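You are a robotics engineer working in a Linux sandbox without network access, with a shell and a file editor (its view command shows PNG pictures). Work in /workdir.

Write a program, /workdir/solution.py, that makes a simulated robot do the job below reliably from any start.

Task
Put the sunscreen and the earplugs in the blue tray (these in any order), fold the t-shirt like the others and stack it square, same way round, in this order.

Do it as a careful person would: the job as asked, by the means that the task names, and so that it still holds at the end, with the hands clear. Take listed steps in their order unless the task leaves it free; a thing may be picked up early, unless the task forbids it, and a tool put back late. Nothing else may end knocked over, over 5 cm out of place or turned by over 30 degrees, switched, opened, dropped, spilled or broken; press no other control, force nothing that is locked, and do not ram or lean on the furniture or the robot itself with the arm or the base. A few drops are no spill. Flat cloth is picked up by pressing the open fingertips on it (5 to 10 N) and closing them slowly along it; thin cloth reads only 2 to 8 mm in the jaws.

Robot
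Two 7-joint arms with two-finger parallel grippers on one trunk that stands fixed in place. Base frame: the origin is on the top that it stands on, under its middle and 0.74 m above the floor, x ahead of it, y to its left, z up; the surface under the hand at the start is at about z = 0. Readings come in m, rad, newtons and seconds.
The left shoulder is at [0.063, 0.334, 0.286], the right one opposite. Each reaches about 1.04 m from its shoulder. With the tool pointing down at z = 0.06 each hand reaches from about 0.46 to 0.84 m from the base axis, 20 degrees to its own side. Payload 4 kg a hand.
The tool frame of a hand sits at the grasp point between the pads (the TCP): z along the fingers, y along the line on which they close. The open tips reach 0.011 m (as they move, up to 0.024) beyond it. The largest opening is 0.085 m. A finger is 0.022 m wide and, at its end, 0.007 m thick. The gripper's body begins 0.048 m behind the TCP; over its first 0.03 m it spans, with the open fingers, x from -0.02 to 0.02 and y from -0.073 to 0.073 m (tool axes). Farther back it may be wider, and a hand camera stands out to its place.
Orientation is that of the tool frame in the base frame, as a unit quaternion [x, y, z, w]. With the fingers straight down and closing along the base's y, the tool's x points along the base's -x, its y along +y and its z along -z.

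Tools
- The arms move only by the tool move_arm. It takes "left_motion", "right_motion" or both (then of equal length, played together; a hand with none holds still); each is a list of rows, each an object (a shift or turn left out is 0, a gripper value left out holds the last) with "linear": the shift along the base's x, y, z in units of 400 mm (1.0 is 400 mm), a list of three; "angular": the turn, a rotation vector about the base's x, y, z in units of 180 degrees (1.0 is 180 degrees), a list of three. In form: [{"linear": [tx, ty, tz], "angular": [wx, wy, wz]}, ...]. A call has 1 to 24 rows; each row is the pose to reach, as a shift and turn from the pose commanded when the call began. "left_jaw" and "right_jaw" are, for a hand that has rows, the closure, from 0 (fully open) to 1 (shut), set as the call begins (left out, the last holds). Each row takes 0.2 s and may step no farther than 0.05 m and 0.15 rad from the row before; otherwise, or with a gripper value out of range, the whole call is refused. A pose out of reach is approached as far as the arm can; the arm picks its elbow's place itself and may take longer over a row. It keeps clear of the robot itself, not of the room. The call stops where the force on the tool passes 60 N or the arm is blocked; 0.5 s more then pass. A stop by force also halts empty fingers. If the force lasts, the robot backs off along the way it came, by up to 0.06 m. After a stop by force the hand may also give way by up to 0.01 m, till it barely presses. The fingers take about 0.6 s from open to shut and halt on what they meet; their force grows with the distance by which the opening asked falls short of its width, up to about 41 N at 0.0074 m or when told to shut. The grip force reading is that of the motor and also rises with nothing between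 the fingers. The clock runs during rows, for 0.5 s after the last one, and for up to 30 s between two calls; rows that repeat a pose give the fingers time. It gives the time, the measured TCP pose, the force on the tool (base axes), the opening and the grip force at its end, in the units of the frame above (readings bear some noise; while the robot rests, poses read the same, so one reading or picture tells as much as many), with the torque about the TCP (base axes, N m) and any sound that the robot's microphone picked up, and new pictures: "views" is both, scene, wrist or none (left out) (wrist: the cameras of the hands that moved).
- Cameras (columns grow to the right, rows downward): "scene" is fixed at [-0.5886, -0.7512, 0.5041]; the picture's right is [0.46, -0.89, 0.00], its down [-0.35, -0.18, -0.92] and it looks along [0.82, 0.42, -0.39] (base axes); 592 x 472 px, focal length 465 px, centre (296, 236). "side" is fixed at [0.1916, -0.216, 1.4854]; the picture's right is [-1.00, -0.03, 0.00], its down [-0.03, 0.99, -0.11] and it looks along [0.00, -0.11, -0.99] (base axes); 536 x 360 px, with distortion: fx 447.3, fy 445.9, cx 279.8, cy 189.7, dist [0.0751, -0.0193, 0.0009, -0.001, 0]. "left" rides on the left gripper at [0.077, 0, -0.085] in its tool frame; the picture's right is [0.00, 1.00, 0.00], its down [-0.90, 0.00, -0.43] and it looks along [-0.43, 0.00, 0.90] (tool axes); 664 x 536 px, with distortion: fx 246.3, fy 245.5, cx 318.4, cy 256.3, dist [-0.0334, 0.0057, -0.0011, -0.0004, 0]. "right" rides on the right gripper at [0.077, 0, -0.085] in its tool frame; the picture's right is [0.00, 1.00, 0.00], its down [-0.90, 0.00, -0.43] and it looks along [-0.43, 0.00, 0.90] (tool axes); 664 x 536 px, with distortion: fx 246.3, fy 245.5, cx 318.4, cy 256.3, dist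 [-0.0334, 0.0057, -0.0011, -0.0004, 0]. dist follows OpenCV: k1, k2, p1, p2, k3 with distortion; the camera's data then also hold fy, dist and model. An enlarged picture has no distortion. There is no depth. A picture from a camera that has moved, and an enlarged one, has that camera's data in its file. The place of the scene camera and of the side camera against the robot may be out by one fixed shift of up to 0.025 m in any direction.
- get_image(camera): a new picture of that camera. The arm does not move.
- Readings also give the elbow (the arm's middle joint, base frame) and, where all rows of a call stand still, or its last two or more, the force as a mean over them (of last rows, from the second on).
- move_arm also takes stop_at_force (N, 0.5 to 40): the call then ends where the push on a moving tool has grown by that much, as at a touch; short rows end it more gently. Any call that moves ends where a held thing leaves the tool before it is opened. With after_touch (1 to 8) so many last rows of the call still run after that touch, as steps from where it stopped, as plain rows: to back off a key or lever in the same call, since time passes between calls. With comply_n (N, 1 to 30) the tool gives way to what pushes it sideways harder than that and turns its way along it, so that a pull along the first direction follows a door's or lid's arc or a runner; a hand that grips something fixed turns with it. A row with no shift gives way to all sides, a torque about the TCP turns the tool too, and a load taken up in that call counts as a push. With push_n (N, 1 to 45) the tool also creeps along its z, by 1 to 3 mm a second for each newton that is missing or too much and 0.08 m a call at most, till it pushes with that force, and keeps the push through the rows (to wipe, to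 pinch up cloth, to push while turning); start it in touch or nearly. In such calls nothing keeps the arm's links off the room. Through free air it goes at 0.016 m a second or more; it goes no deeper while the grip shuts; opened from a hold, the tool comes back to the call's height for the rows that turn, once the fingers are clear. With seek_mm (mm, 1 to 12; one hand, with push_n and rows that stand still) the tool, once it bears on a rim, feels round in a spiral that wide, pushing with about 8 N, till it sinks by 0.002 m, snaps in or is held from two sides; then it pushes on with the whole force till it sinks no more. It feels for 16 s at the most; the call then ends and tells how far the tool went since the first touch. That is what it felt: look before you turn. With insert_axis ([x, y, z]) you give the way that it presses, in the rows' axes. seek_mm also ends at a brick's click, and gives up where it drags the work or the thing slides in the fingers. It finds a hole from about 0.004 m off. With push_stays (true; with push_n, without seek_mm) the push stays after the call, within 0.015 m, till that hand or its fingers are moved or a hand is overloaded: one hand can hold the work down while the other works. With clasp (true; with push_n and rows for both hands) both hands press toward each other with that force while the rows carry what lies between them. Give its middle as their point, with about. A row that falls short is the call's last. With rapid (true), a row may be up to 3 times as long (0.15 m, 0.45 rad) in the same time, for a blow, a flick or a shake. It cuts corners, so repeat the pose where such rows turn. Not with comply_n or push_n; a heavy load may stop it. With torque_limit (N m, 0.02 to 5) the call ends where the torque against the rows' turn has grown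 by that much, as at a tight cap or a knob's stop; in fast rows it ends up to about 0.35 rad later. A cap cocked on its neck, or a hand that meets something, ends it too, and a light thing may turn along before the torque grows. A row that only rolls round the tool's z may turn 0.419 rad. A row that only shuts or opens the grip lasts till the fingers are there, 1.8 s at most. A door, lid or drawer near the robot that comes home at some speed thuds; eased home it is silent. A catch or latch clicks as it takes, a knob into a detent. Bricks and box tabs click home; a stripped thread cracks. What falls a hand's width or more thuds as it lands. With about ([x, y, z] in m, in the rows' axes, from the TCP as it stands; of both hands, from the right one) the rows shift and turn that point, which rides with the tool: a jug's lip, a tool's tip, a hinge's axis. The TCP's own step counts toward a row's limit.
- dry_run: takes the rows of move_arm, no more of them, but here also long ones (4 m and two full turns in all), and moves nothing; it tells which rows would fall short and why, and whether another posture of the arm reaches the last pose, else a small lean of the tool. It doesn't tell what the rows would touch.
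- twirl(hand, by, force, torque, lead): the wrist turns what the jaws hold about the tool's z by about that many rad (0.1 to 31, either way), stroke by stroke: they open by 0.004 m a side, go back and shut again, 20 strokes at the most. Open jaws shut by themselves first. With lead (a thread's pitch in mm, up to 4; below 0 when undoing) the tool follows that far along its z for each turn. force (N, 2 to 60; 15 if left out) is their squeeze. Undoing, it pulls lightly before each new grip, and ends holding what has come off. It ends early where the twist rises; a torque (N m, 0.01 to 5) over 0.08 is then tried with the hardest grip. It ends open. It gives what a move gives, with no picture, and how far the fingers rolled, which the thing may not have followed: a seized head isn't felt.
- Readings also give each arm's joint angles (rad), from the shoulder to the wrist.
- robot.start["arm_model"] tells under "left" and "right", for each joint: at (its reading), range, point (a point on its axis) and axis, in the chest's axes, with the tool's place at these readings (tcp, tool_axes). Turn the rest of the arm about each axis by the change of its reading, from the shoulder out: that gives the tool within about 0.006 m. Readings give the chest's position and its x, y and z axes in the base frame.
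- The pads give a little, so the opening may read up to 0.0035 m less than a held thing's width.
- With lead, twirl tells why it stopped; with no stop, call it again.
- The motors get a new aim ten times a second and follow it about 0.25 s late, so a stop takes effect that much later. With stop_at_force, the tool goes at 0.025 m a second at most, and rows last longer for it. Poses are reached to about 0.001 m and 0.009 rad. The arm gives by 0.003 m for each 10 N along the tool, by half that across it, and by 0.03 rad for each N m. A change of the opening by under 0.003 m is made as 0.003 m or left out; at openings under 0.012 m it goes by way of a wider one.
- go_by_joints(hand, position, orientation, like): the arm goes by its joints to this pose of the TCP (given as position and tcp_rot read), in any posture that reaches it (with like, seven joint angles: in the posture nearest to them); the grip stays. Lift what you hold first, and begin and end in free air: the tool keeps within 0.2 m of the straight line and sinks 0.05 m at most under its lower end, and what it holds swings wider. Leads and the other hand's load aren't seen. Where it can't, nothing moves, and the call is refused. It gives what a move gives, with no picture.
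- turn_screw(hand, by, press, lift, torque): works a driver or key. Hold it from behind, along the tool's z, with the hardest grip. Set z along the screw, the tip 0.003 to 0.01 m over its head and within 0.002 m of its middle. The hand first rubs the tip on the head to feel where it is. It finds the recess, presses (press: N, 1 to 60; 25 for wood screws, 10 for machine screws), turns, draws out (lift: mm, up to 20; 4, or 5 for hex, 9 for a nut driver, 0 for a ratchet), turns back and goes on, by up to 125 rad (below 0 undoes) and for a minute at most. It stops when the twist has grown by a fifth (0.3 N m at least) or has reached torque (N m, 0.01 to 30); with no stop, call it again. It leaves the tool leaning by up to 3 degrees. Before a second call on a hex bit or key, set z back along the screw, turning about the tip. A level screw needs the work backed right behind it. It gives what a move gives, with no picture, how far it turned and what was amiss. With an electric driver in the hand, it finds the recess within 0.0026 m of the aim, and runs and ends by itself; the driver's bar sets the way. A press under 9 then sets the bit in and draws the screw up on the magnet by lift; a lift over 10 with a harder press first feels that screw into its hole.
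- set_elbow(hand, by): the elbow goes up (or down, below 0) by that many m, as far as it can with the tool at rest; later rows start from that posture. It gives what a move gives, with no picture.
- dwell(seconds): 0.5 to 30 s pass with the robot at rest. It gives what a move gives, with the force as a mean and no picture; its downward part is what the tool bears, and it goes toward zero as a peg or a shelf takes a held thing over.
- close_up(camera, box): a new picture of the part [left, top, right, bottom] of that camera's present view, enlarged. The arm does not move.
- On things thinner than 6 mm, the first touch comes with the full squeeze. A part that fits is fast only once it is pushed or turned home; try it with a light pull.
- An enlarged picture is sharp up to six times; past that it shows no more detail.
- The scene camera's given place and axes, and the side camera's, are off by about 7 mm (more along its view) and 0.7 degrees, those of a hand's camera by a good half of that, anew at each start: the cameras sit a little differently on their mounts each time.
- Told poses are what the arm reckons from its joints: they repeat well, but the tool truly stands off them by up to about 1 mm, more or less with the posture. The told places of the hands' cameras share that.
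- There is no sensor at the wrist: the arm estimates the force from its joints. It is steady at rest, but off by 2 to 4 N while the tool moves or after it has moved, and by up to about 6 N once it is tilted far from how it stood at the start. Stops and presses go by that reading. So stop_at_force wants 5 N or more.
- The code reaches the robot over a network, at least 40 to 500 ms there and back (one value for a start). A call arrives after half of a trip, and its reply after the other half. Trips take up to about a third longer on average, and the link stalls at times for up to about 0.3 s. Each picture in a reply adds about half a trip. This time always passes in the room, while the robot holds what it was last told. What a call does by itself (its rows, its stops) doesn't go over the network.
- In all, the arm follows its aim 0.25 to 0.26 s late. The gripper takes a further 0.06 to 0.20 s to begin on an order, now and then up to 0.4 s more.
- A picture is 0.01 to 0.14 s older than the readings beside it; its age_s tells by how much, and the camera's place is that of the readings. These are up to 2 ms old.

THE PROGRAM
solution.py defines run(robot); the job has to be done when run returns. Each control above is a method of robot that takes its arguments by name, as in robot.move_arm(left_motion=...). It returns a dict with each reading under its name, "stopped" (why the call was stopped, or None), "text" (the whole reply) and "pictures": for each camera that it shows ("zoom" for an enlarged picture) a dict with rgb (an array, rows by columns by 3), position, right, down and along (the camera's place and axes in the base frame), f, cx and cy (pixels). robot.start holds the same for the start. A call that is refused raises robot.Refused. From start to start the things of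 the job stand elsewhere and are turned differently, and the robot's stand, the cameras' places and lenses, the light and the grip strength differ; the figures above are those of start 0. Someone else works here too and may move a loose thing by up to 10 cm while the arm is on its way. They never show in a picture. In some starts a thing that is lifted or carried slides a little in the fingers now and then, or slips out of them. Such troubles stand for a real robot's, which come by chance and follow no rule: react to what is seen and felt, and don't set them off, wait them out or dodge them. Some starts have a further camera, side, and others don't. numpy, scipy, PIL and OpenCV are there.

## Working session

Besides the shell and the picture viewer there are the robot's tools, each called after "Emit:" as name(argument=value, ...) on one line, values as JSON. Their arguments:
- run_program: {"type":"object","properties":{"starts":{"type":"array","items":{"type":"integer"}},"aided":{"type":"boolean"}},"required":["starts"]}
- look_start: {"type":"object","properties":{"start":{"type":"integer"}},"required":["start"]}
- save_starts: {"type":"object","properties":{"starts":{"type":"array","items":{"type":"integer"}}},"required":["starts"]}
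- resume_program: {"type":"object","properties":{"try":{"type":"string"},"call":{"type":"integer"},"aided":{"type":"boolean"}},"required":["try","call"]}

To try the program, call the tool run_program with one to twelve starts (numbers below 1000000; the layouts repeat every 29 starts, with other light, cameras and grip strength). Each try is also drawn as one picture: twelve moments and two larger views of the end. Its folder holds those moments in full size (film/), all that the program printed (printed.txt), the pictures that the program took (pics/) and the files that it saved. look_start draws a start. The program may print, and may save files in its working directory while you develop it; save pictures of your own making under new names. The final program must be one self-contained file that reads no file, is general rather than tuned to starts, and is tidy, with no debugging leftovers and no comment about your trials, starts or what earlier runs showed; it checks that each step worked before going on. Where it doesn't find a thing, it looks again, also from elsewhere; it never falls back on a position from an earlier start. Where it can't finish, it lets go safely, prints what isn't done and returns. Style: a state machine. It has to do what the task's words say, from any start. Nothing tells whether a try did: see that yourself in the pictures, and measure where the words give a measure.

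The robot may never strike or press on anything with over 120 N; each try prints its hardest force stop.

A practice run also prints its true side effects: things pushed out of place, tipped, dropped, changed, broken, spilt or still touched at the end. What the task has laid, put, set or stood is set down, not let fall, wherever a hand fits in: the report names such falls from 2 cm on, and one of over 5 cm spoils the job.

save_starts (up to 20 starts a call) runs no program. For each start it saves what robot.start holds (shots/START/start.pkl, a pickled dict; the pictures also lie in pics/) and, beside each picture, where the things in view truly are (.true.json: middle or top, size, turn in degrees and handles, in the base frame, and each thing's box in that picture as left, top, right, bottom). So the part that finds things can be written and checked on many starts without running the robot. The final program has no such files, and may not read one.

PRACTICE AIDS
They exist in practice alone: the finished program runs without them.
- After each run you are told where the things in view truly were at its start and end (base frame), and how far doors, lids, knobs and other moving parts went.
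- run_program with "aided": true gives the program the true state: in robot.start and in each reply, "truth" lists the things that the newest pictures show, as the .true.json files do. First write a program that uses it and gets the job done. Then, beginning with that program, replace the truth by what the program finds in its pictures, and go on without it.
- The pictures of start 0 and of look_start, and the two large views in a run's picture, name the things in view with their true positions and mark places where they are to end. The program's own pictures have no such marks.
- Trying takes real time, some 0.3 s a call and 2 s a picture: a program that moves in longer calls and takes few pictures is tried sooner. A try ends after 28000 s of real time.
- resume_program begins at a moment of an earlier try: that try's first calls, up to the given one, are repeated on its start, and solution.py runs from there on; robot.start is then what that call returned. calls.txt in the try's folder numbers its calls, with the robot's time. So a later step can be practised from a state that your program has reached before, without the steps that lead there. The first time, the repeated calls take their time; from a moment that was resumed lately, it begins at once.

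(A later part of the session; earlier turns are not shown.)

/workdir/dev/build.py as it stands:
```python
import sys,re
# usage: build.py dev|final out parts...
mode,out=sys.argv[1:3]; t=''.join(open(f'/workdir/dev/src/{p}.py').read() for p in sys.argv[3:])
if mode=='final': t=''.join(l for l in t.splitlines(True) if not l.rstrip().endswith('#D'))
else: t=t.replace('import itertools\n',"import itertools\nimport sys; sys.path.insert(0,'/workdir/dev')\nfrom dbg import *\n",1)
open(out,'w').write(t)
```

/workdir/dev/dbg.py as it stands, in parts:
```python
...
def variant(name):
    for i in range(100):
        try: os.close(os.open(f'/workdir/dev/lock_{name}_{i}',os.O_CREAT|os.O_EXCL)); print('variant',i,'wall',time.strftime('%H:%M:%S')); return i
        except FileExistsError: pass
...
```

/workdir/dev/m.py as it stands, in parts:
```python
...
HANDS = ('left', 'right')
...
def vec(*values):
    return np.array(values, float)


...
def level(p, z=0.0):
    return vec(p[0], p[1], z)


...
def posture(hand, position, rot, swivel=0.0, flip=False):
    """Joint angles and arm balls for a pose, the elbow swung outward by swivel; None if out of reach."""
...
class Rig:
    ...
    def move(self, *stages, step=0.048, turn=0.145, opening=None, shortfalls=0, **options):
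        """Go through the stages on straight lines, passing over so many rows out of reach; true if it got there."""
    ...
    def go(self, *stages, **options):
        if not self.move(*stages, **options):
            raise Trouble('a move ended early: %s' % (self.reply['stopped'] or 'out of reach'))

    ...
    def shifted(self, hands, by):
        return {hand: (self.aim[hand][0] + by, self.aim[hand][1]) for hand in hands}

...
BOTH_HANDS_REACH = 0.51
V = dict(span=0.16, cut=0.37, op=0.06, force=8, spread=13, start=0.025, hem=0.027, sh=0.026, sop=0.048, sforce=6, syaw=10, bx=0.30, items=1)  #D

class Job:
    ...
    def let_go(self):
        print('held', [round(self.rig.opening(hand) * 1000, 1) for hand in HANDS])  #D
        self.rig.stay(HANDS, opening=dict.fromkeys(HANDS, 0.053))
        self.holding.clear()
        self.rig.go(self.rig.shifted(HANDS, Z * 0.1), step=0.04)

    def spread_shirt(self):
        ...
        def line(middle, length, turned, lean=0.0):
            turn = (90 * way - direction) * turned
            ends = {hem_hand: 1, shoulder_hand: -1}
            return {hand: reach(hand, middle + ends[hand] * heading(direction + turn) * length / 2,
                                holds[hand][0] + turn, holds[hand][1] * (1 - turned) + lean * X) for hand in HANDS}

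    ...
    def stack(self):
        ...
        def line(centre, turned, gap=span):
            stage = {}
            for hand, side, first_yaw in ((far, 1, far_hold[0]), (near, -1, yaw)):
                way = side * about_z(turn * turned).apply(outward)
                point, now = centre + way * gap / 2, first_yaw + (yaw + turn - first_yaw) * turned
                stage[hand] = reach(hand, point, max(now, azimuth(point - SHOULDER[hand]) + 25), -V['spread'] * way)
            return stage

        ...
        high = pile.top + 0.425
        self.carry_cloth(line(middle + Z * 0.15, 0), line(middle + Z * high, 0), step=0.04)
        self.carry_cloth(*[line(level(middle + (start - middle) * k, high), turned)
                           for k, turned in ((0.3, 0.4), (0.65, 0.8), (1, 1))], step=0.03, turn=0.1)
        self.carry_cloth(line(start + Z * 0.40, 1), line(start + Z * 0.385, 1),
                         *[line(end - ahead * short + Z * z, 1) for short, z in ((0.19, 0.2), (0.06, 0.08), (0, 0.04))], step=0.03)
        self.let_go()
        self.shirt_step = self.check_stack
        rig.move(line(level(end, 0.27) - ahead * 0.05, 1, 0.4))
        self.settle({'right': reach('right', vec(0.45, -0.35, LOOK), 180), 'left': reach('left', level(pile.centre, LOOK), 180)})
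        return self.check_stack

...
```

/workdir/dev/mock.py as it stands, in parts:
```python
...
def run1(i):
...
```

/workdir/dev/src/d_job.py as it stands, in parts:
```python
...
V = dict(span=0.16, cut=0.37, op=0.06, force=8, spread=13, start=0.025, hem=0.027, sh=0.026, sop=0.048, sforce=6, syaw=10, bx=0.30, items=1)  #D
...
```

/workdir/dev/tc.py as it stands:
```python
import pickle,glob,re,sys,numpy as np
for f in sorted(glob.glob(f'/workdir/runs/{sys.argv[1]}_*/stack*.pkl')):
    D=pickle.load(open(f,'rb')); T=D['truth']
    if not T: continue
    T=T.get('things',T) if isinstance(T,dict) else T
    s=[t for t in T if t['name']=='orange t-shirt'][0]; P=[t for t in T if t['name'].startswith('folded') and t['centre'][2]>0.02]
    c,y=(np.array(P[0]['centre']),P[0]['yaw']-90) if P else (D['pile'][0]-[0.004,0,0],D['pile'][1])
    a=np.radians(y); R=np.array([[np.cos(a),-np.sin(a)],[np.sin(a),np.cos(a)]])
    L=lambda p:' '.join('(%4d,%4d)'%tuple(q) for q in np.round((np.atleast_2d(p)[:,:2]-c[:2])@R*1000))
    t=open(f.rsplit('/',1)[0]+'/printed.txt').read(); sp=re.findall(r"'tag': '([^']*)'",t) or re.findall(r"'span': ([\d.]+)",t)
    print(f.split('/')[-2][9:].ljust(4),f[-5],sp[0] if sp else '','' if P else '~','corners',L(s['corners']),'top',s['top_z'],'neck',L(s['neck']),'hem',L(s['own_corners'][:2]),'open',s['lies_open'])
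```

```bash
cd /workdir/dev && python - <<'E'
import re
p='src/d_job.py'; t=open(p).read()
t=t.replace("""        self.rig.go(self.rig.shifted(HANDS, Z * 0.1), step=0.04)
""","""        self.rig.go(self.rig.shifted(HANDS, Z * 0.1), step=0.04, shortfalls=3)
""")
t=t.replace("""        rig.move(line(level(end, 0.27) - ahead * 0.05, 1, 0.4))
""","""        rig.move({**rig.shifted(['left'], vec(-0.05, 0.1, 0.1)), **rig.shifted(['right'], vec(-0.08, -0.15, 0.1))})
""")
open(p,'w').write(t)
E
python build.py dev m.py a_base b_see c_plan d_job && for b in 0.30 0.32 0.335; do echo bx $b; python mock.py "{'bx':$b}" 0 1 2 7 9 11 16 17 25; done; cat runs 2>/dev/null; tail -30 ../runs/014_start25/log.txt | cut -c1-260
```

```text
bx 0.30
0 -0.73 182/0 216/20 180/4 | S:lq6=1@32 S:rq4=3@27 S:arms=26@31
1 -0.33 185/0 195/0 180/0 | S:arms=17@33 S:reach r=-1@34
2 -0.43 183/10 193/0 180/0 | S:arms=17@33 S:reach r=-1@37
7 -0.68 185/0 195/20 180/0 | S:lq6=3@32 S:rq4=4@27 S:arms=24@31 S:reach r=-1@35
9 -0.73 185/0 223/20 180/2 | S:lq6=2@32 S:rq4=4@27 S:arms=25@31 S:reach r=-1@35
11 -0.73 185/0 211/20 180/0 | S:rq4=4@27 S:arms=24@31 S:reach r=-1@35
16 -0.73 183/0 217/20 180/8 | S:lq6=0@32 S:rq4=3@27 S:arms=26@31
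17 -0.73 182/0 208/20 180/2 | S:rq4=4@27 S:arms=25@31 S:reach r=-1@35
25 -0.78 185/0 227/20 180/24 | S:lq6=-2@32 S:rq4=3@26 S:arms=19@27 S:reach r=-1@26
bx 0.32
0 -0.73 182/0 216/20 180/8 | S:lq6=1@32 S:rq4=4@27 S:arms=25@31
1 -0.33 185/0 195/0 180/0 | S:arms=17@33 S:reach r=-1@34
2 -0.43 183/10 193/0 180/0 | S:arms=17@33 S:reach r=-1@37
7 -0.68 185/0 195/20 180/0 | S:lq6=3@32 S:rq4=7@27 S:arms=22@30 S:reach r=-1@35
9 -0.73 185/0 223/20 180/6 | S:lq6=2@32 S:rq4=5@27 S:arms=24@31 S:reach r=-1@35
11 -0.73 185/0 211/20 180/4 | S:rq4=6@27 S:arms=23@30 S:reach r=-1@35
16 -0.73 183/0 217/20 180/12 | S:lq6=0@32 S:rq4=4@27 S:arms=26@31
17 -0.73 182/0 208/20 180/6 | S:rq4=5@27 S:arms=24@30 S:reach r=-1@35
25 -0.78 185/0 227/20 180/28 | S:lq6=-2@32 S:rq4=4@27 S:arms=26@27 S:wrap r=-1@27
bx 0.335
0 -0.73 182/0 216/20 180/12 | S:lq6=1@32 S:rq4=7@27 S:arms=23@30
1 -0.33 185/0 195/0 180/0 | S:arms=17@33 S:reach r=-1@34
2 -0.43 183/10 193/0 180/0 | S:arms=17@33 S:reach r=-1@37
7 -0.68 185/0 195/20 180/4 | S:lq6=3@32 S:arms=21@30 S:reach r=-1@35
9 -0.73 185/0 223/20 180/8 | S:lq6=2@32 S:rq4=8@27 S:arms=23@30 S:reach r=-1@35
11 -0.73 185/0 211/20 180/6 | S:rq4=8@27 S:arms=22@30 S:reach r=-1@35
16 -0.73 183/0 217/20 180/16 | S:lq6=0@32 S:rq4=6@27 S:arms=25@31
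17 -0.73 182/0 208/20 180/8 | S:rq4=8@27 S:arms=23@30 S:reach r=-1@35
25 -0.78 185/0 227/20 180/32 | S:lq6=-2@32 S:rq4=4@27 S:rq7=7@27 S:arms=27@30 S:wrap r=-1@27
[69 t=127.7 w=217] | l [0.3, -0.114, 0.42] F[1.8, 1.2, -1.6] o85.1 g0 | r [0.27, -0.58, 0.339] F[-0.5, -0.5, -0.6] o85.1 g0 
      like [1.08, 0.49, 0.0, 0.84, 0.0, 1.8, -1.08] got [1.051, 0.494, -0.045, 0.843, 0.019, 1.805, -1.089]
[70 t=129.7 w=220] | l [0.3, -0.114, 0.42] F[1.9, 1.0, -1.6] o85.1 g0 | r [0.3, -0.434, 0.42] F[-0.9, -2.2, 0.0] o85.1 g0 
      like [-0.41, -0.12, 0.0, 1.61, 0.0, 1.65, 0.41] got [-0.347, -0.127, 0.056, 1.613, 0.007, 1.653, 0.403]
[71 t=130.5 w=221] | l [0.301, -0.114, 0.42] F[0.3, 0.3, -1.8] o85.1 g0 | r [0.3, -0.434, 0.42] F[-1.7, -1.0, -0.7] o85.1 g0 
[74 t=132.8 w=227] | l [0.501, -0.164, 0.42] F[-0.7, 0.6, -0.9] o85.1 g0 | r [0.5, -0.515, 0.419] F[-1.7, -0.5, -0.3] o85.1 g0 
      hem [0.5874, -0.4942, 0.0] shoulder [0.2163, -0.4312, 0.0]
      {'right': (182.94825683902596, array([0., 0., 0.])), 'left': (232.17654913547744, array([-12.65461606, -16.30045216,   0.        ]))}
[77 t=136.8 w=237] | l [0.217, -0.431, 0.179] F[-0.5, 0.1, -2.5] o55.2 g0 | r [0.587, -0.495, 0.166] F[-0.1, -1.7, -2.2] o52.4 g0  left hand out of reach, approached as far as the arm can: row 11 (row 11: the arm would meet the other arm; short by 0.012 m and 
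      TROUBLE a move ended early: out of reach
[78 t=136.8 w=237] | l [0.217, -0.431, 0.179] F[-0.5, 0.1, -2.5] o55.2 g0 | r [0.587, -0.495, 0.166] F[-0.1, -1.7, -2.2] o52.4 g0  left hand out of reach, approached as far as the arm can: row 11 (row 11: the arm would meet the other arm; short by 0.012 m and 
[79 t=137.7 w=239] | l [0.217, -0.431, 0.18] F[-0.7, 0.7, -2.1] o55.2 g0 | r [0.588, -0.495, 0.167] F[0.1, -1.5, -1.5] o52.4 g0 
[80 t=139.0 w=241] | l [0.228, -0.41, 0.235] F[0.6, -0.3, -2.4] o55.2 g0 | r [0.588, -0.495, 0.167] F[0.1, -1.5, -1.5] o52.4 g0 
[81 t=140.4 w=242] | l [0.228, -0.41, 0.234] F[0.4, -0.4, -2.3] o55.2 g0 | r [0.588, -0.495, 0.227] F[-0.9, -0.5, -1.4] o52.4 g0 
      STATE survey
[82 t=149.7 w=254] | l [0.45, 0.621, 0.421] F[0.1, -1.3, -2.2] o55.2 g0 | r [0.588, -0.494, 0.227] F[-0.8, -0.6, -1.5] o52.4 g0 
      like [-0.64, 0.44, 0.0, 0.94, -0.0, 1.77, 0.64] got [-0.658, 0.438, -0.026, 0.93, 0.01, 1.773, 0.634]
[83 t=152.0 w=257] | l [0.45, 0.62, 0.42] F[-0.1, -1.3, -2.0] o55.2 g0 | r [0.45, -0.58, 0.42] F[0.9, -0.4, -0.4] o52.4 g0 
      like [-0.57, 0.37, 0.0, 1.03, 0.0, 1.74, 0.57] got [-0.562, 0.374, 0.017, 1.03, -0.007, 1.74, 0.583]
[84 t=153.4 w=259] | l [0.45, 0.619, 0.42] F[-0.2, -0.9, -1.5] o85.1 g0 | r [0.45, -0.581, 0.42] F[-0.3, -1.0, -0.6] o85.1 g0 
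[87 t=157.1 w=266] | l [0.451, 0.22, 0.42] F[1.0, 1.0, -1.9] o85.1 g0 | r [0.45, -0.181, 0.42] F[-1.5, -1.6, -1.0] o85.1 g0 
[90 t=160.5 w=273] | l [0.271, 0.15, 0.32] F[1.5, -0.7, -0.7] o85.1 g0 | r [0.27, -0.15, 0.32] F[-0.1, -2.7, 0.7] o85.1 g0 
[93 t=164.5 w=281] | l [0.361, 0.4, 0.38] F[-0.4, -2.4, -1.5] o85.1 g0 | r [0.269, -0.58, 0.34] F[-1.9, -1.4, -0.7] o85.1 g0 
      item sunscreen [([0.073, -0.633, 0.056], np.True_, 0.78), ([0.075, -0.633, 0.058], np.True_, 0.79), ([0.069, -0.639, 0.022], -179, 0.48), ([0.07, -0.633, 0.024], -174, 0.49)]
      item earplugs [([0.075, -0.724, 0.023], np.True_, 0.84), ([0.075, -0.724, 0.022], np.True_, 0.84), ([0.073, -0.726, 0.026], 58, 0.74), ([0.072, -0.725, 0.026], 54, 0.75)]
      Box(centre=array([ 0.39199996, -0.78000003,  0.        ]), yaw=0.0, length=0.22199993920326233, width=0.1739999611377716, top=0.04) Box(centre=array([0.34506696, 0.24475227, 0.        ]), yaw=5.117319107055664, length=0.3640140254497528, width=0.29515519
      STATE fold_sides
      TROUBLE folding the sides did not work in 3 tries
[96 t=164.5 w=288] | l [0.361, 0.4, 0.38] F[-0.4, -2.4, -1.5] o85.1 g0 | r [0.269, -0.58, 0.34] F[-1.9, -1.4, -0.7] o85.1 g0 
[97 t=169.5 w=293] | l [0.36, 0.4, 0.38] F[-0.5, -2.5, -1.6] o85.1 g0 | r [0.269, -0.58, 0.34] F[-2.0, -1.5, -0.5] o85.1 g0 
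```

```bash
cd /workdir/dev && cat > mk2.py <<'E'
import sys; import mock; from mock import *
V.update(eval(sys.argv[1])); lo,hi=map(int,sys.argv[3:5])
oc=MR.check
def ch(s,jump=False):
    oc(s,jump)
    if lo<=s.n<=hi:
        o=[]
        for h in HANDS:
            p=posture(h,*s.aim[h]); z=s.aim[h][1].apply(Z)
            o.append(f"{h[0]} {np.round(s.aim[h][0],3).tolist()} z{np.round(z[:2],2).tolist()} q{np.round(np.degrees(p[0])).astype(int).tolist() if p else None}")
        print(s.n,*o)
MR.check=ch
run1(int(sys.argv[2]))
E
python mk2.py "{'bx':0.32}" 25 25 27 | awk 'NR%2==0'; python mk2.py "{'bx':0.32}" 1 33 35 | tail -12
```

```text
25 l [0.535, -0.302, 0.04] z[0.01, -0.32] q[49, 74, 0, 28, -13, 64, -44] r [0.258, -0.693, 0.33] z[0.04, -0.01] q[-63, 13, 0, 87, -2, 78, 22]
25 l [0.535, -0.302, 0.04] z[0.01, -0.32] q[49, 74, 0, 28, -13, 64, -44] r [0.266, -0.606, 0.31] z[0.08, -0.02] q[-56, 3, 0, 103, -3, 70, 25]
25 l [0.535, -0.302, 0.04] z[0.01, -0.32] q[49, 74, 0, 28, -13, 64, -44] r [0.275, -0.519, 0.29] z[0.12, -0.02] q[-46, -6, 0, 116, -5, 64, 25]
25 l [0.535, -0.302, 0.04] z[0.01, -0.32] q[49, 74, 0, 28, -13, 64, -44] r [0.283, -0.432, 0.27] z[0.17, -0.02] q[-29, -13, 0, 125, -4, 59, 18]
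25 l [0.535, -0.302, 0.04] z[0.01, -0.32] q[49, 74, 0, 28, -13, 64, -44] r [0.291, -0.346, 0.25] z[0.21, -0.01] q[-4, -16, 0, 132, -1, 52, 0]
26 l [0.535, -0.302, 0.04] z[0.01, -0.32] q[49, 74, 0, 28, -13, 64, -44] r [0.315, -0.302, 0.205] z[0.22, 0.0] q[9, -8, 0, 137, 3, 39, -11]
26 l [0.535, -0.302, 0.04] z[0.01, -0.32] q[49, 74, 0, 28, -13, 64, -44] r [0.355, -0.302, 0.135] z[0.22, -0.0] q[7, 8, 0, 140, 5, 19, -11]
27 l [0.535, -0.302, 0.04] z[0.01, -0.32] q[49, 74, 0, 28, -13, 64, -44] r [0.375, -0.302, 0.068] z[0.21, -0.0] q[6, 23, 0, 141, 19, 4, -26]
35 l [0.337, 0.59, 0.275] z[0.0, -0.22] q[-50, 19, 0, 91, -8, 80, 142] r [0.337, 0.43, 0.275] z[0.1, 0.49] q[68, 55, 0, 33, -6, 63, -151]
35 l [0.357, 0.59, 0.255] z[0.0, -0.22] q[-48, 21, 0, 91, -9, 77, 141] r [0.357, 0.43, 0.255] z[0.1, 0.48] q[66, 57, 0, 31, -6, 63, -151]
35 l [0.378, 0.59, 0.234] z[0.0, -0.22] q[-46, 24, 0, 91, -9, 74, 139] r [0.378, 0.43, 0.234] z[0.1, 0.46] q[65, 60, 0, 28, -6, 64, -151]
35 l [0.4, 0.59, 0.214] z[0.0, -0.22] q[-44, 27, 0, 90, -10, 72, 138] r [0.4, 0.43, 0.214] z[0.12, 0.48] q[64, 61, 0, 30, -7, 60, -150]
35 l [0.421, 0.59, 0.194] z[0.0, -0.22] q[-42, 31, 0, 88, -10, 70, 137] r [0.421, 0.43, 0.194] z[0.13, 0.49] q[62, 63, 0, 31, -8, 57, -148]
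35 l [0.443, 0.59, 0.174] z[0.0, -0.22] q[-41, 34, 0, 87, -11, 68, 135] r [0.443, 0.43, 0.174] z[0.15, 0.5] q[61, 64, 0, 31, -8, 54, -147]
35 l [0.465, 0.59, 0.154] z[0.0, -0.22] q[-39, 37, 0, 85, -11, 67, 134] r [0.465, 0.43, 0.154] z[0.16, 0.51] q[59, 66, 0, 31, -9, 51, -145]
35 l [0.486, 0.59, 0.134] z[0.0, -0.22] q[-38, 41, 0, 82, -11, 66, 133] r [0.486, 0.43, 0.134] z[0.18, 0.53] q[58, 69, 0, 30, -10, 49, -143]
35 l [0.508, 0.59, 0.114] z[0.0, -0.22] q[-36, 44, 0, 79, -12, 65, 132] r [0.508, 0.43, 0.114] z[0.19, 0.54] q[57, 72, 0, 28, -11, 47, -142]
35 l [0.528, 0.59, 0.101] z[0.0, -0.22] q[-35, 47, 0, 76, -12, 65, 131] r [0.528, 0.43, 0.101] z[0.22, 0.56] q[56, 73, 0, 29, -12, 43, -140]
35 l [0.548, 0.59, 0.087] z[0.0, -0.22] q[-34, 50, 0, 72, -12, 66, 130] r [0.548, 0.43, 0.087] z[0.24, 0.58] q[55, 74, 0, 29, -13, 39, -137]
35 l [0.568, 0.59, 0.074] z[0.0, -0.22] q[-33, 53, 0, 68, -12, 66, 128] r [0.568, 0.43, 0.074] z[0.27, 0.61] q[53, 76, 0, 28, -15, 36, -135]
```

```bash
cd /workdir/dev && sed -i 's/bx=0.30, items=1/bx=0.32, items=1/' src/d_job.py && cat > var.py <<'E'
from dbg import variant
def choose(job,V):
    B=job.tray.centre[1]<-0.55
    k=variant(('B' if B else 'A')+'15')
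    u=dict(items=int(k%2==0))
    u.update(zip(('span','spread'),((0.16,13),(0.145,16))[k%2]))
    u.update(sop=(0.048,0.055)[k//2%2])
    u['tag']=f"{u['span']} {u['sop']}"
    V.update(u); print(u); return k
E
python build.py dev m.py a_base b_see c_plan d_job && python mock.py "{'span':0.145,'spread':16}" 0 1 2 7 9 11 16 17 25; rm -f lock_*; python build.py dev ../solution.py a_base b_see c_plan d_job
```

```text
0 -0.73 182/0 216/20 180/8 | S:lq6=-0@32 S:rq4=4@27 S:arms=23@30
1 -0.33 185/0 195/0 180/0 | S:arms=16@33 S:reach r=-1@34
2 -0.43 183/10 193/0 180/0 | S:arms=13@33 S:reach r=-1@34
7 -0.68 185/0 195/20 180/0 | S:lq6=1@32 S:rq4=6@27 S:arms=21@31 S:reach r=-1@35
9 -0.73 185/0 223/20 180/4 | S:lq6=0@32 S:rq4=4@27 S:arms=23@31 S:reach r=-1@35
11 -0.73 185/0 211/20 180/2 | S:rq4=5@27 S:arms=22@31 S:reach r=-1@35
16 -0.73 183/0 217/20 180/10 | S:lq6=-1@32 S:rq4=4@27 S:arms=24@30
17 -0.73 182/0 208/20 180/4 | S:rq4=4@27 S:arms=23@30 S:reach r=-1@35
25 -0.78 185/0 227/20 180/26 | S:lq6=-3@32 S:rq4=3@27 S:arms=18@27 S:wrap r=-1@30
```

Emit:
run_program(starts=[25,23,0,10,7,18,8,2,11,20,17,6], aided=true)

```text
start 25: the program ran to its end; ended at 183 s after 81 calls; force stops 0; side effects: none; picture: runs/015_start25/film.png
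truly, at the start (base frame, m): sunscreen middle [0.072, -0.633, 0.056], turned -28.0 degrees; blue tray top [0.39, -0.78, 0.004], turned 90.0 degrees; earplugs middle [0.072, -0.723, 0.023], turned 24.0 degrees; orange t-shirt middle [0.375, -0.318, 0.011], its own corners (two of the hem, then the upper outer ends) [[0.613, -0.593, 0.002], [0.573, -0.117, 0.001], [0.246, 0.044, 0.009], [0.304, -0.644, 0.001]], the middle of its top edge [0.177, -0.292, 0.002], 65% lying open; blue tray middle [0.39, -0.78, 0.02], turned 90.0 degrees; folded orange t-shirt middle [0.338, 0.236, 0.029], turned 95.0 degrees; folded orange t-shirt middle [0.343, 0.242, 0.01], turned 92.0 degrees
truly, at the end (base frame, m): sunscreen middle [0.072, -0.633, 0.056], turned -28.0 degrees; blue tray top [0.39, -0.78, 0.004], turned 90.0 degrees; earplugs middle [0.072, -0.723, 0.023], turned 24.0 degrees; orange t-shirt middle [0.36, 0.232, 0.058], its own corners (two of the hem, then the upper outer ends) [[0.261, 0.16, 0.051], [0.252, 0.28, 0.045], [0.272, 0.221, 0.045], [0.251, 0.243, 0.059]], the middle of its top edge [0.177, 0.249, 0.052], 26% lying open; folded orange t-shirt middle [0.339, 0.236, 0.029], turned 95.0 degrees; folded orange t-shirt middle [0.343, 0.242, 0.01], turned 92.0 degrees
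variant 1 wall 03:43:10
{'items': 0, 'span': 0.145, 'spread': 16, 'sop': 0.048, 'tag': '0.145 0.048'}
pinch left 6.0 3.1
pinch right 5.0 5.3
held [2.5, 3.6]
strip [0.687 0.279]
pinch left 8.0 6.7
pinch right 8.0 6.4
held [4.8, 6.4]
stack (array([-0.   ,  0.002]), np.float64(6.0)) [0.345 0.279 0.068]
Not done: the sunscreen is not in the tray; the earplugs is not in the tray.

start 23: the program ran to its end; ended at 310 s after 166 calls; force stops 0; side effects: none; picture: runs/015_start23/film.png
truly, at the start (base frame, m): sunscreen middle [0.008, 0.213, 0.056], turned 94.0 degrees; blue tray top [0.44, -0.33, 0.004], turned 90.0 degrees; earplugs middle [0.233, -0.234, 0.023], turned 128.0 degrees; orange t-shirt middle [0.434, 0.14, 0.011], its own corners (two of the hem, then the upper outer ends) [[0.662, -0.144, 0.002], [0.64, 0.333, 0.001], [0.32, 0.507, 0.009], [0.351, -0.182, 0.001]], the middle of its top edge [0.238, 0.174, 0.002], 65% lying open; blue tray middle [0.44, -0.33, 0.02], turned 90.0 degrees
truly, at the end (base frame, m): sunscreen middle [0.384, -0.354, 0.06], turned -11.0 degrees; blue tray top [0.44, -0.33, 0.004], turned 90.0 degrees; earplugs middle [0.496, -0.33, 0.027], turned 98.0 degrees; orange t-shirt middle [0.426, 0.724, 0.054], its own corners (two of the hem, then the upper outer ends) [[0.315, 0.638, 0.043], [0.295, 0.806, 0.048], [0.335, 0.718, 0.04], [0.328, 0.683, 0.077]], the middle of its top edge [0.25, 0.67, 0.041], 29% lying open; blue tray middle [0.44, -0.33, 0.02], turned 90.0 degrees
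variant 0 wall 03:43:01
{'items': 1, 'span': 0.16, 'spread': 13, 'sop': 0.048, 'tag': '0.16 0.048'}
pinch right 6.0 3.5
pinch left 5.8 3.5
held [3.5, 3.2]
strip [0.693 0.282]
pushed [ 0.006 -0.006  0.   ] 2.0
pinch right 8.0 7.2
pinch left 8.0 6.7
held [6.7, 6.7]
stack (array([0.004, 0.006]), np.float64(4.5)) [0.358 0.297 0.062]
pushed [-0.004 -0.001  0.   ] 1.0
Done.

start 0: the program ran to its end; ended at 370 s after 179 calls; force stops 0; side effects: none; picture: runs/015_start0/film.png
truly, at the start (base frame, m): sunscreen middle [0.085, -0.174, 0.056], turned 50.0 degrees; blue tray top [0.44, -0.73, 0.004], turned 90.0 degrees; earplugs middle [0.081, -0.612, 0.023], turned 139.0 degrees; orange t-shirt middle [0.414, -0.278, 0.011], its own corners (two of the hem, then the upper outer ends) [[0.64, -0.563, 0.002], [0.62, -0.086, 0.001], [0.301, 0.089, 0.009], [0.329, -0.6, 0.001]], the middle of its top edge [0.217, -0.243, 0.002], 65% lying open; blue tray middle [0.44, -0.73, 0.02], turned 90.0 degrees; folded orange t-shirt middle [0.365, 0.308, 0.029], turned 92.0 degrees
truly, at the end (base frame, m): sunscreen middle [0.386, -0.756, 0.06], turned -114.0 degrees; blue tray top [0.44, -0.73, 0.004], turned 90.0 degrees; earplugs middle [0.496, -0.732, 0.027], turned -149.0 degrees; orange t-shirt middle [0.386, 0.299, 0.053], its own corners (two of the hem, then the upper outer ends) [[0.29, 0.247, 0.049], [0.265, 0.331, 0.046], [0.301, 0.306, 0.056], [0.298, 0.305, 0.067]], the middle of its top edge [0.208, 0.29, 0.041], 29% lying open; folded orange t-shirt middle [0.366, 0.308, 0.029], turned 92.0 degrees; folded orange t-shirt middle [0.371, 0.314, 0.01], turned 90.0 degrees; blue tray middle [0.44, -0.73, 0.02], turned 90.0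 degrees; padlock middle [0.08, -0.47, 0.008], turned -93.0 degrees
variant 2 wall 03:43:17
{'items': 1, 'span': 0.16, 'spread': 13, 'sop': 0.055, 'tag': '0.16 0.055'}
missed earplugs False 0.0853
pinch left 7.4 3.2
pinch right 5.0 4.7
held [3.2, 4.3]
strip [0.685 0.288]
pinch left 10.5 6.5
pinch right 8.0 6.8
held [6.5, 6.5]
stack (array([ 0.004, -0.006]), np.float64(0.5)) [0.364 0.296 0.062]
Done.

start 10: the program ran to its end; ended at 387 s after 166 calls; force stops 0; side effects: none; picture: runs/015_start10/film.png
truly, at the start (base frame, m): sunscreen middle [0.027, 0.188, 0.056], turned 127.0 degrees; blue tray top [0.44, -0.33, 0.004], turned 90.0 degrees; earplugs middle [0.173, -0.218, 0.023], turned 42.0 degrees; orange t-shirt middle [0.396, 0.137, 0.011], its own corners (two of the hem, then the upper outer ends) [[0.625, -0.146, 0.002], [0.601, 0.331, 0.001], [0.281, 0.504, 0.009], [0.314, -0.185, 0.001]], the middle of its top edge [0.199, 0.171, 0.002], 65% lying open; blue tray middle [0.44, -0.33, 0.02], turned 90.0 degrees
truly, at the end (base frame, m): sunscreen middle [0.385, -0.354, 0.06], turned 36.0 degrees; blue tray top [0.44, -0.33, 0.004], turned 90.0 degrees; earplugs middle [0.493, -0.325, 0.027], turned -10.0 degrees; orange t-shirt middle [0.493, 0.71, 0.055], its own corners (two of the hem, then the upper outer ends) [[0.39, 0.675, 0.051], [0.358, 0.751, 0.052], [0.399, 0.686, 0.064], [0.39, 0.684, 0.072]], the middle of its top edge [0.312, 0.68, 0.041], 26% lying open; blue tray middle [0.44, -0.33, 0.02], turned 90.0 degrees
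variant 2 wall 03:43:16
{'items': 1, 'span': 0.16, 'spread': 13, 'sop': 0.055, 'tag': '0.16 0.055'}
pinch right 6.4 3.6
pinch left 5.0 4.3
held [4.3, 3.6]
strip [0.69  0.275]
pushed [ 0.01  -0.003  0.   ] 3.0
pinch right 9.4 6.9
pinch left 8.2 6.9
held [7.1, 6.9]
stack (array([ 0.008, -0.006]), np.float64(2.5)) [0.351 0.265 0.068]
pushed [-0.004  0.002  0.   ] -1.0
Done.

start 7: the program ran to its end; ended at 177 s after 81 calls; force stops 0; side effects: none; picture: runs/015_start7/film.png
truly, at the start (base frame, m): sunscreen middle [0.125, -0.085, 0.056], turned 172.0 degrees; blue tray top [0.44, -0.68, 0.004], turned 90.0 degrees; earplugs middle [0.07, -0.534, 0.023], turned 156.0 degrees; orange t-shirt middle [0.417, -0.202, 0.011], its own corners (two of the hem, then the upper outer ends) [[0.656, -0.477, 0.002], [0.614, -0.001, 0.002], [0.288, 0.16, 0.009], [0.347, -0.528, 0.001]], the middle of its top edge [0.218, -0.176, 0.002], 66% lying open; folded orange t-shirt middle [0.377, 0.365, 0.029], turned 100.0 degrees
truly, at the end (base frame, m): sunscreen middle [0.125, -0.085, 0.056], turned 172.0 degrees; blue tray top [0.44, -0.68, 0.004], turned 90.0 degrees; earplugs middle [0.07, -0.534, 0.023], turned 156.0 degrees; orange t-shirt middle [0.404, 0.363, 0.054], its own corners (two of the hem, then the upper outer ends) [[0.286, 0.279, 0.054], [0.294, 0.382, 0.046], [0.305, 0.338, 0.051], [0.314, 0.347, 0.068]], the middle of its top edge [0.237, 0.305, 0.041], 28% lying open; folded orange t-shirt middle [0.379, 0.366, 0.029], turned 100.0 degrees; folded orange t-shirt middle [0.382, 0.372, 0.01], turned 97.0 degrees
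variant 3 wall 03:43:50
{'items': 0, 'span': 0.145, 'spread': 16, 'sop': 0.055, 'tag': '0.145 0.055'}
pinch left 6.0 4.4
pinch right 5.0 4.8
held [4.4, 4.8]
strip [0.694 0.286]
pinch left 8.0 6.4
pinch right 8.9 7.2
held [6.4, 7.2]
stack (array([ 0.01 , -0.003]), np.float64(3.5)) [0.352 0.288 0.064]
Not done: the sunscreen is not in the tray; the earplugs is not in the tray.

start 18: the program ran to its end; ended at 215 s after 96 calls; force stops 0; side effects: none; picture: runs/015_start18/film.png
truly, at the start (base frame, m): sunscreen middle [0.153, 0.155, 0.056], turned 80.0 degrees; blue tray top [0.44, -0.33, 0.004], turned 90.0 degrees; earplugs middle [0.081, 0.061, 0.023], turned -14.0 degrees; orange t-shirt middle [0.404, 0.13, 0.011], its own corners (two of the hem, then the upper outer ends) [[0.638, -0.149, 0.002], [0.606, 0.328, 0.001], [0.282, 0.495, 0.009], [0.328, -0.194, 0.001]], the middle of its top edge [0.207, 0.16, 0.002], 65% lying open; blue tray middle [0.44, -0.33, 0.02], turned 90.0 degrees
truly, at the end (base frame, m): sunscreen middle [0.153, 0.155, 0.056], turned 80.0 degrees; blue tray top [0.44, -0.33, 0.004], turned 90.0 degrees; earplugs middle [0.081, 0.061, 0.023], turned -14.0 degrees; orange t-shirt middle [0.427, 0.72, 0.054], its own corners (two of the hem, then the upper outer ends) [[0.283, 0.653, 0.044], [0.302, 0.768, 0.054], [0.32, 0.725, 0.056], [0.325, 0.703, 0.078]], the middle of its top edge [0.25, 0.74, 0.041], 28% lying open; folded orange t-shirt middle [0.405, 0.709, 0.029], turned 82.0 degrees; blue tray middle [0.44, -0.33, 0.02], turned 90.0 degrees; folded orange t-shirt middle [0.408, 0.712, 0.01], turned 79.0 degrees
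variant 3 wall 03:43:51
{'items': 0, 'span': 0.145, 'spread': 16, 'sop': 0.055, 'tag': '0.145 0.055'}
pinch right 9.4 4.0
pinch left 5.6 2.0
pinch left 7.3 3.6
held [3.6, 3.6]
strip [0.694 0.281]
pushed [ 0.002 -0.002  0.   ] 3.0
pinch right 9.4 6.4
pinch left 8.0 7.6
held [7.6, 6.4]
stack (array([0.011, 0.019]), np.float64(3.5)) [0.351 0.285 0.066]
pushed [0.006 0.019 0.   ] 2.5
Not done: the sunscreen is not in the tray; the earplugs is not in the tray.

start 8: the program ran to its end; ended at 298 s after 156 calls; force stops 0; side effects: none; picture: runs/015_start8/film.png
truly, at the start (base frame, m): sunscreen middle [0.04, -0.235, 0.056], turned -150.0 degrees; blue tray top [0.39, -0.68, 0.004], turned 90.0 degrees; earplugs middle [0.057, -0.75, 0.023], turned -5.0 degrees; orange t-shirt middle [0.367, -0.202, 0.011], its own corners (two of the hem, then the upper outer ends) [[0.606, -0.476, 0.002], [0.564, 0.0, 0.002], [0.237, 0.16, 0.009], [0.297, -0.528, 0.001]], the middle of its top edge [0.168, -0.176, 0.002], 66% lying open; blue tray middle [0.39, -0.68, 0.02], turned 90.0 degrees
truly, at the end (base frame, m): sunscreen middle [0.33, -0.701, 0.06], turned 75.0 degrees; blue tray top [0.39, -0.68, 0.004], turned 90.0 degrees; earplugs middle [0.445, -0.68, 0.027], turned 70.0 degrees; orange t-shirt middle [0.412, 0.379, 0.054], its own corners (two of the hem, then the upper outer ends) [[0.284, 0.316, 0.053], [0.312, 0.416, 0.054], [0.319, 0.39, 0.052], [0.323, 0.391, 0.076]], the middle of its top edge [0.239, 0.379, 0.041], 29% lying open; folded orange t-shirt middle [0.394, 0.384, 0.029], turned 87.0 degrees; blue tray middle [0.39, -0.68, 0.02], turned 90.0 degrees; folded orange t-shirt middle [0.399, 0.389, 0.01], turned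 84.0 degrees; padlock middle [0.03, -0.42, 0.008], turned -93.0 degrees
variant 4 wall 03:43:52
{'items': 1, 'span': 0.16, 'spread': 13, 'sop': 0.048, 'tag': '0.16 0.048'}
pinch left 6.0 3.6
pinch right 5.0 3.6
held [3.1, 3.6]
strip [0.685 0.284]
pinch left 9.3 7.2
pinch right 8.3 7.9
held [7.7, 7.9]
stack (array([ 0.002, -0.004]), np.float64(2.0)) [0.355 0.289 0.062]
Done.

start 2: the program ran to its end; ended at 406 s after 171 calls; force stops 0; side effects: none; picture: runs/015_start2/film.png
truly, at the start (base frame, m): sunscreen middle [0.059, -0.099, 0.056], turned 32.0 degrees; blue tray top [0.44, -0.43, 0.004], turned 90.0 degrees; earplugs middle [0.181, -0.278, 0.023], turned 151.0 degrees; orange t-shirt middle [0.433, 0.035, 0.011], its own corners (two of the hem, then the upper outer ends) [[0.665, -0.246, 0.002], [0.637, 0.231, 0.001], [0.315, 0.401, 0.009], [0.354, -0.288, 0.001]], the middle of its top edge [0.236, 0.067, 0.002], 65% lying open; blue tray middle [0.44, -0.43, 0.02], turned 90.0 degrees; padlock middle [0.08, -0.17, 0.008], turned -93.0 degrees
truly, at the end (base frame, m): sunscreen middle [0.381, -0.452, 0.06], turned -73.0 degrees; blue tray top [0.44, -0.43, 0.004], turned 90.0 degrees; earplugs middle [0.494, -0.426, 0.027], turned 119.0 degrees; orange t-shirt middle [0.492, 0.639, 0.055], its own corners (two of the hem, then the upper outer ends) [[0.386, 0.576, 0.048], [0.372, 0.665, 0.044], [0.38, 0.639, 0.064], [0.399, 0.625, 0.061]], the middle of its top edge [0.313, 0.616, 0.041], 28% lying open; blue tray middle [0.44, -0.43, 0.02], turned 90.0 degrees; folded orange t-shirt middle [0.478, 0.63, 0.029], turned 95.0 degrees
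variant 4 wall 03:44:01
{'items': 1, 'span': 0.16, 'spread': 13, 'sop': 0.048, 'tag': '0.16 0.048'}
pinch right 6.0 3.3
pinch left 5.0 2.1
pinch left 7.2 4.5
held [3.9, 3.3]
strip [0.695 0.278]
pushed [ 0.012 -0.004  0.   ] 2.0
pinch right 10.7 6.9
pinch left 8.6 6.9
held [7.2, 6.3]
stack (array([0.004, 0.006]), np.float64(2.0)) [0.348 0.293 0.064]
pushed [-0.003  0.01   0.   ] -2.0
Done.

start 11: the program ran to its end; ended at 182 s after 86 calls; force stops 0; side effects: none; picture: runs/015_start11/film.png
truly, at the start (base frame, m): sunscreen middle [0.17, -0.387, 0.056], turned 78.0 degrees; blue tray top [0.44, -0.73, 0.004], turned 90.0 degrees; earplugs middle [0.107, -0.592, 0.023], turned -154.0 degrees; orange t-shirt middle [0.417, -0.252, 0.011], its own corners (two of the hem, then the upper outer ends) [[0.656, -0.526, 0.002], [0.614, -0.05, 0.002], [0.287, 0.11, 0.009], [0.347, -0.578, 0.001]], the middle of its top edge [0.218, -0.226, 0.002], 66% lying open; padlock middle [0.08, -0.47, 0.008], turned -93.0 degrees; folded orange t-shirt middle [0.438, 0.328, 0.029], turned 96.0 degrees; folded orange t-shirt middle [0.442, 0.334, 0.01], turned 93.0 degrees
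truly, at the end (base frame, m): sunscreen middle [0.17, -0.387, 0.056], turned 78.0 degrees; blue tray top [0.44, -0.73, 0.004], turned 90.0 degrees; earplugs middle [0.107, -0.592, 0.023], turned -154.0 degrees; orange t-shirt middle [0.454, 0.327, 0.054], its own corners (two of the hem, then the upper outer ends) [[0.342, 0.242, 0.044], [0.348, 0.339, 0.048], [0.347, 0.325, 0.058], [0.379, 0.299, 0.054]], the middle of its top edge [0.278, 0.32, 0.041], 29% lying open; folded orange t-shirt middle [0.438, 0.328, 0.029], turned 96.0 degrees; folded orange t-shirt middle [0.443, 0.334, 0.01], turned 93.0 degrees
variant 5 wall 03:43:54
{'items': 0, 'span': 0.145, 'spread': 16, 'sop': 0.048, 'tag': '0.145 0.048'}
pinch left 6.9 4.4
pinch right 6.8 0.0
pinch right 9.1 4.4
held [4.4, 4.1]
strip [0.69  0.289]
pinch left 8.5 6.7
pinch right 8.0 7.0
held [6.7, 7.0]
stack (array([-0.002, -0.   ]), np.float64(1.0)) [0.353 0.287 0.062]
Not done: the sunscreen is not in the tray; the earplugs is not in the tray.

start 20: the program ran to its end; ended at 213 s after 91 calls; force stops 0; side effects: none; picture: runs/015_start20/film.png
truly, at the start (base frame, m): sunscreen middle [0.04, 0.106, 0.056], turned 115.0 degrees; blue tray top [0.44, -0.33, 0.004], turned 90.0 degrees; earplugs middle [0.01, -0.218, 0.023], turned -114.0 degrees; orange t-shirt middle [0.415, 0.121, 0.011], its own corners (two of the hem, then the upper outer ends) [[0.664, -0.144, 0.002], [0.604, 0.329, 0.001], [0.272, 0.478, 0.009], [0.357, -0.207, 0.001]], the middle of its top edge [0.216, 0.139, 0.002], 66% lying open; blue tray middle [0.44, -0.33, 0.02], turned 90.0 degrees
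truly, at the end (base frame, m): sunscreen middle [0.04, 0.106, 0.056], turned 115.0 degrees; blue tray top [0.44, -0.33, 0.004], turned 90.0 degrees; earplugs middle [0.01, -0.218, 0.023], turned -114.0 degrees; orange t-shirt middle [0.401, 0.746, 0.057], its own corners (two of the hem, then the upper outer ends) [[0.291, 0.676, 0.049], [0.306, 0.761, 0.052], [0.301, 0.762, 0.057], [0.29, 0.722, 0.068]], the middle of its top edge [0.216, 0.741, 0.041], 27% lying open; folded orange t-shirt middle [0.379, 0.729, 0.029], turned 88.0 degrees; blue tray middle [0.44, -0.33, 0.02], turned 90.0 degrees
variant 1 wall 03:43:12
{'items': 0, 'span': 0.145, 'spread': 16, 'sop': 0.048, 'tag': '0.145 0.048'}
pinch right 6.0 4.6
pinch left 5.0 4.6
held [4.6, 4.2]
strip [0.689 0.277]
pushed [0.006 0.    0.   ] 4.0
pinch right 8.0 6.5
pinch left 8.0 7.2
held [6.8, 6.5]
stack (array([-0.001,  0.036]), np.float64(1.5)) [0.352 0.275 0.066]
pushed [-0.004  0.028  0.   ] 4.0
Not done: the sunscreen is not in the tray; the earplugs is not in the tray.

start 17: the program ran to its end; ended at 276 s after 156 calls; force stops 0; side effects: none; picture: runs/015_start17/film.png
truly, at the start (base frame, m): sunscreen middle [0.064, -0.125, 0.056], turned -117.0 degrees; blue tray top [0.44, -0.73, 0.004], turned 90.0 degrees; earplugs middle [0.107, -0.612, 0.023], turned -123.0 degrees; orange t-shirt middle [0.407, -0.26, 0.011], its own corners (two of the hem, then the upper outer ends) [[0.634, -0.545, 0.002], [0.614, -0.068, 0.001], [0.294, 0.107, 0.009], [0.323, -0.582, 0.001]], the middle of its top edge [0.211, -0.226, 0.002], 65% lying open; padlock middle [0.08, -0.47, 0.008], turned -93.0 degrees; folded orange t-shirt middle [0.449, 0.322, 0.029], turned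 87.0 degrees
truly, at the end (base frame, m): sunscreen middle [0.383, -0.754, 0.06], turned 123.0 degrees; blue tray top [0.44, -0.73, 0.004], turned 90.0 degrees; earplugs middle [0.496, -0.729, 0.027], turned -62.0 degrees; orange t-shirt middle [0.464, 0.32, 0.052], its own corners (two of the hem, then the upper outer ends) [[0.333, 0.267, 0.048], [0.351, 0.366, 0.049], [0.361, 0.361, 0.056], [0.378, 0.315, 0.056]], the middle of its top edge [0.284, 0.329, 0.041], 30% lying open; folded orange t-shirt middle [0.45, 0.322, 0.029], turned 87.0 degrees; folded orange t-shirt middle [0.455, 0.327, 0.01], turned 85.0 degrees; blue tray middle [0.44, -0.73, 0.02], turned 90.0 degrees; padlock middle [0.08, -0.47, 0.008], turned -93.0 degrees
variant 0 wall 03:43:06
{'items': 1, 'span': 0.16, 'spread': 13, 'sop': 0.048, 'tag': '0.16 0.048'}
pinch left 6.0 3.2
pinch right 5.5 5.3
held [3.2, 5.3]
strip [0.687 0.285]
pinch left 8.0 6.4
pinch right 8.0 6.9
held [6.4, 6.9]
stack (array([-0.002, -0.002]), np.float64(-0.5)) [0.357 0.305 0.06 ]
Done.

start 6: the program ran to its end; ended at 247 s after 96 calls; force stops 0; side effects: none; picture: runs/015_start6/film.png
truly, at the start (base frame, m): sunscreen middle [0.088, 0.222, 0.056], turned -18.0 degrees; blue tray top [0.44, -0.43, 0.004], turned 90.0 degrees; earplugs middle [0.112, -0.066, 0.023], turned 114.0 degrees; orange t-shirt middle [0.441, 0.028, 0.011], its own corners (two of the hem, then the upper outer ends) [[0.672, -0.252, 0.002], [0.643, 0.225, 0.001], [0.321, 0.394, 0.009], [0.362, -0.295, 0.001]], the middle of its top edge [0.243, 0.06, 0.002], 65% lying open; blue tray middle [0.44, -0.43, 0.02], turned 90.0 degrees
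truly, at the end (base frame, m): sunscreen middle [0.088, 0.222, 0.056], turned -18.0 degrees; blue tray top [0.44, -0.43, 0.004], turned 90.0 degrees; earplugs middle [0.112, -0.066, 0.023], turned 114.0 degrees; orange t-shirt middle [0.4, 0.628, 0.054], its own corners (two of the hem, then the upper outer ends) [[0.291, 0.579, 0.054], [0.274, 0.68, 0.043], [0.31, 0.634, 0.047], [0.292, 0.586, 0.077]], the middle of its top edge [0.221, 0.63, 0.041], 28% lying open; folded orange t-shirt middle [0.381, 0.615, 0.029], turned 91.0 degrees; folded orange t-shirt middle [0.386, 0.619, 0.01], turned 88.0 degrees; blue tray middle [0.44, -0.43, 0.02], turned 90.0 degrees
variant 5 wall 03:44:02
{'items': 0, 'span': 0.145, 'spread': 16, 'sop': 0.048, 'tag': '0.145 0.048'}
pinch right 7.2 2.4
pinch right 8.7 5.7
pinch left 5.1 3.3
held [3.3, 3.6]
strip [0.688 0.28 ]
pushed [ 0.002 -0.006  0.   ] 1.5
pinch right 11.2 7.2
pinch left 9.6 8.1
held [8.4, 7.2]
stack (array([0.008, 0.014]), np.float64(-1.0)) [0.348 0.284 0.064]
pushed [0.013 0.018 0.   ] -5.0
Not done: the sunscreen is not in the tray; the earplugs is not in the tray.
```

```bash
cd /workdir/dev && python st.py 015 4 0.0011 && python tc.py 015
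```

```text
0    1 0.16 0.055  corners (-153, 147) (-139,-157) ( 181,-136) ( 169, 125) top 0.081 neck (-159, -12) hem ( -78, -58) (-100,  27) open 0.29
10   1 0.16 0.055  corners (-157, 132) (-140,-127) ( 169,-117) ( 171, 131) top 0.093 neck (-159, -16) hem ( -84, -26) (-113,  52) open 0.26
11   1 0.145 0.048  corners (-155, 145) (-154,-135) ( 175,-131) ( 174, 126) top 0.085 neck (-160,   9) hem (-104, -75) ( -88,  20) open 0.29
17   1 0.16 0.048  corners (-138,-163) ( 177,-132) ( 172, 130) (-153, 157) top 0.081 neck (-166,  -2) hem (-114, -61) (-101,  39) open 0.3
18   1 0.145 0.055  corners (-154, 156) (-147,-120) ( 167,-115) ( 176, 139) top 0.09 neck (-158,   6) hem (-114, -74) (-110,  42) open 0.27
2    1 0.16 0.048  corners (-154, 155) (-142,-144) ( 162,-116) ( 173, 132) top 0.086 neck (-163,  -1) hem ( -95, -48) (-102,  42) open 0.28
20   1 0.145 0.048  corners (-166, 142) (-155, -97) ( 181, -94) ( 171, 145) top 0.098 neck (-162,   5) hem ( -86, -57) ( -74,  28) open 0.27
23   1 0.16 0.048  corners (-152, 140) (-136,-146) ( 175,-116) ( 190, 131) top 0.09 neck (-158, -19) hem ( -99, -61) ( -91, 108) open 0.29
25   1 0.145 0.048  corners (-167,  99) (-130,-145) ( 181,-127) ( 172, 112) top 0.095 neck (-160,  27) hem ( -84, -69) ( -83,  51) open 0.26
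6    1 0.145 0.048  corners (-144, 160) (-144,-125) ( 161,-124) ( 181, 135) top 0.09 neck (-159,  14) hem ( -89, -38) (-106,  63) open 0.27
7    1 0.145 0.055  corners (-155, 124) (-130,-151) ( 190,-137) ( 176, 131) top 0.091 neck (-150, -35) hem (-107, -70) ( -81,  31) open 0.28
8    1 0.16 0.048  corners (-158, 138) (-138,-153) ( 176,-136) ( 169, 139) top 0.082 neck (-155, -13) hem (-106, -74) ( -84,  28) open 0.29
```

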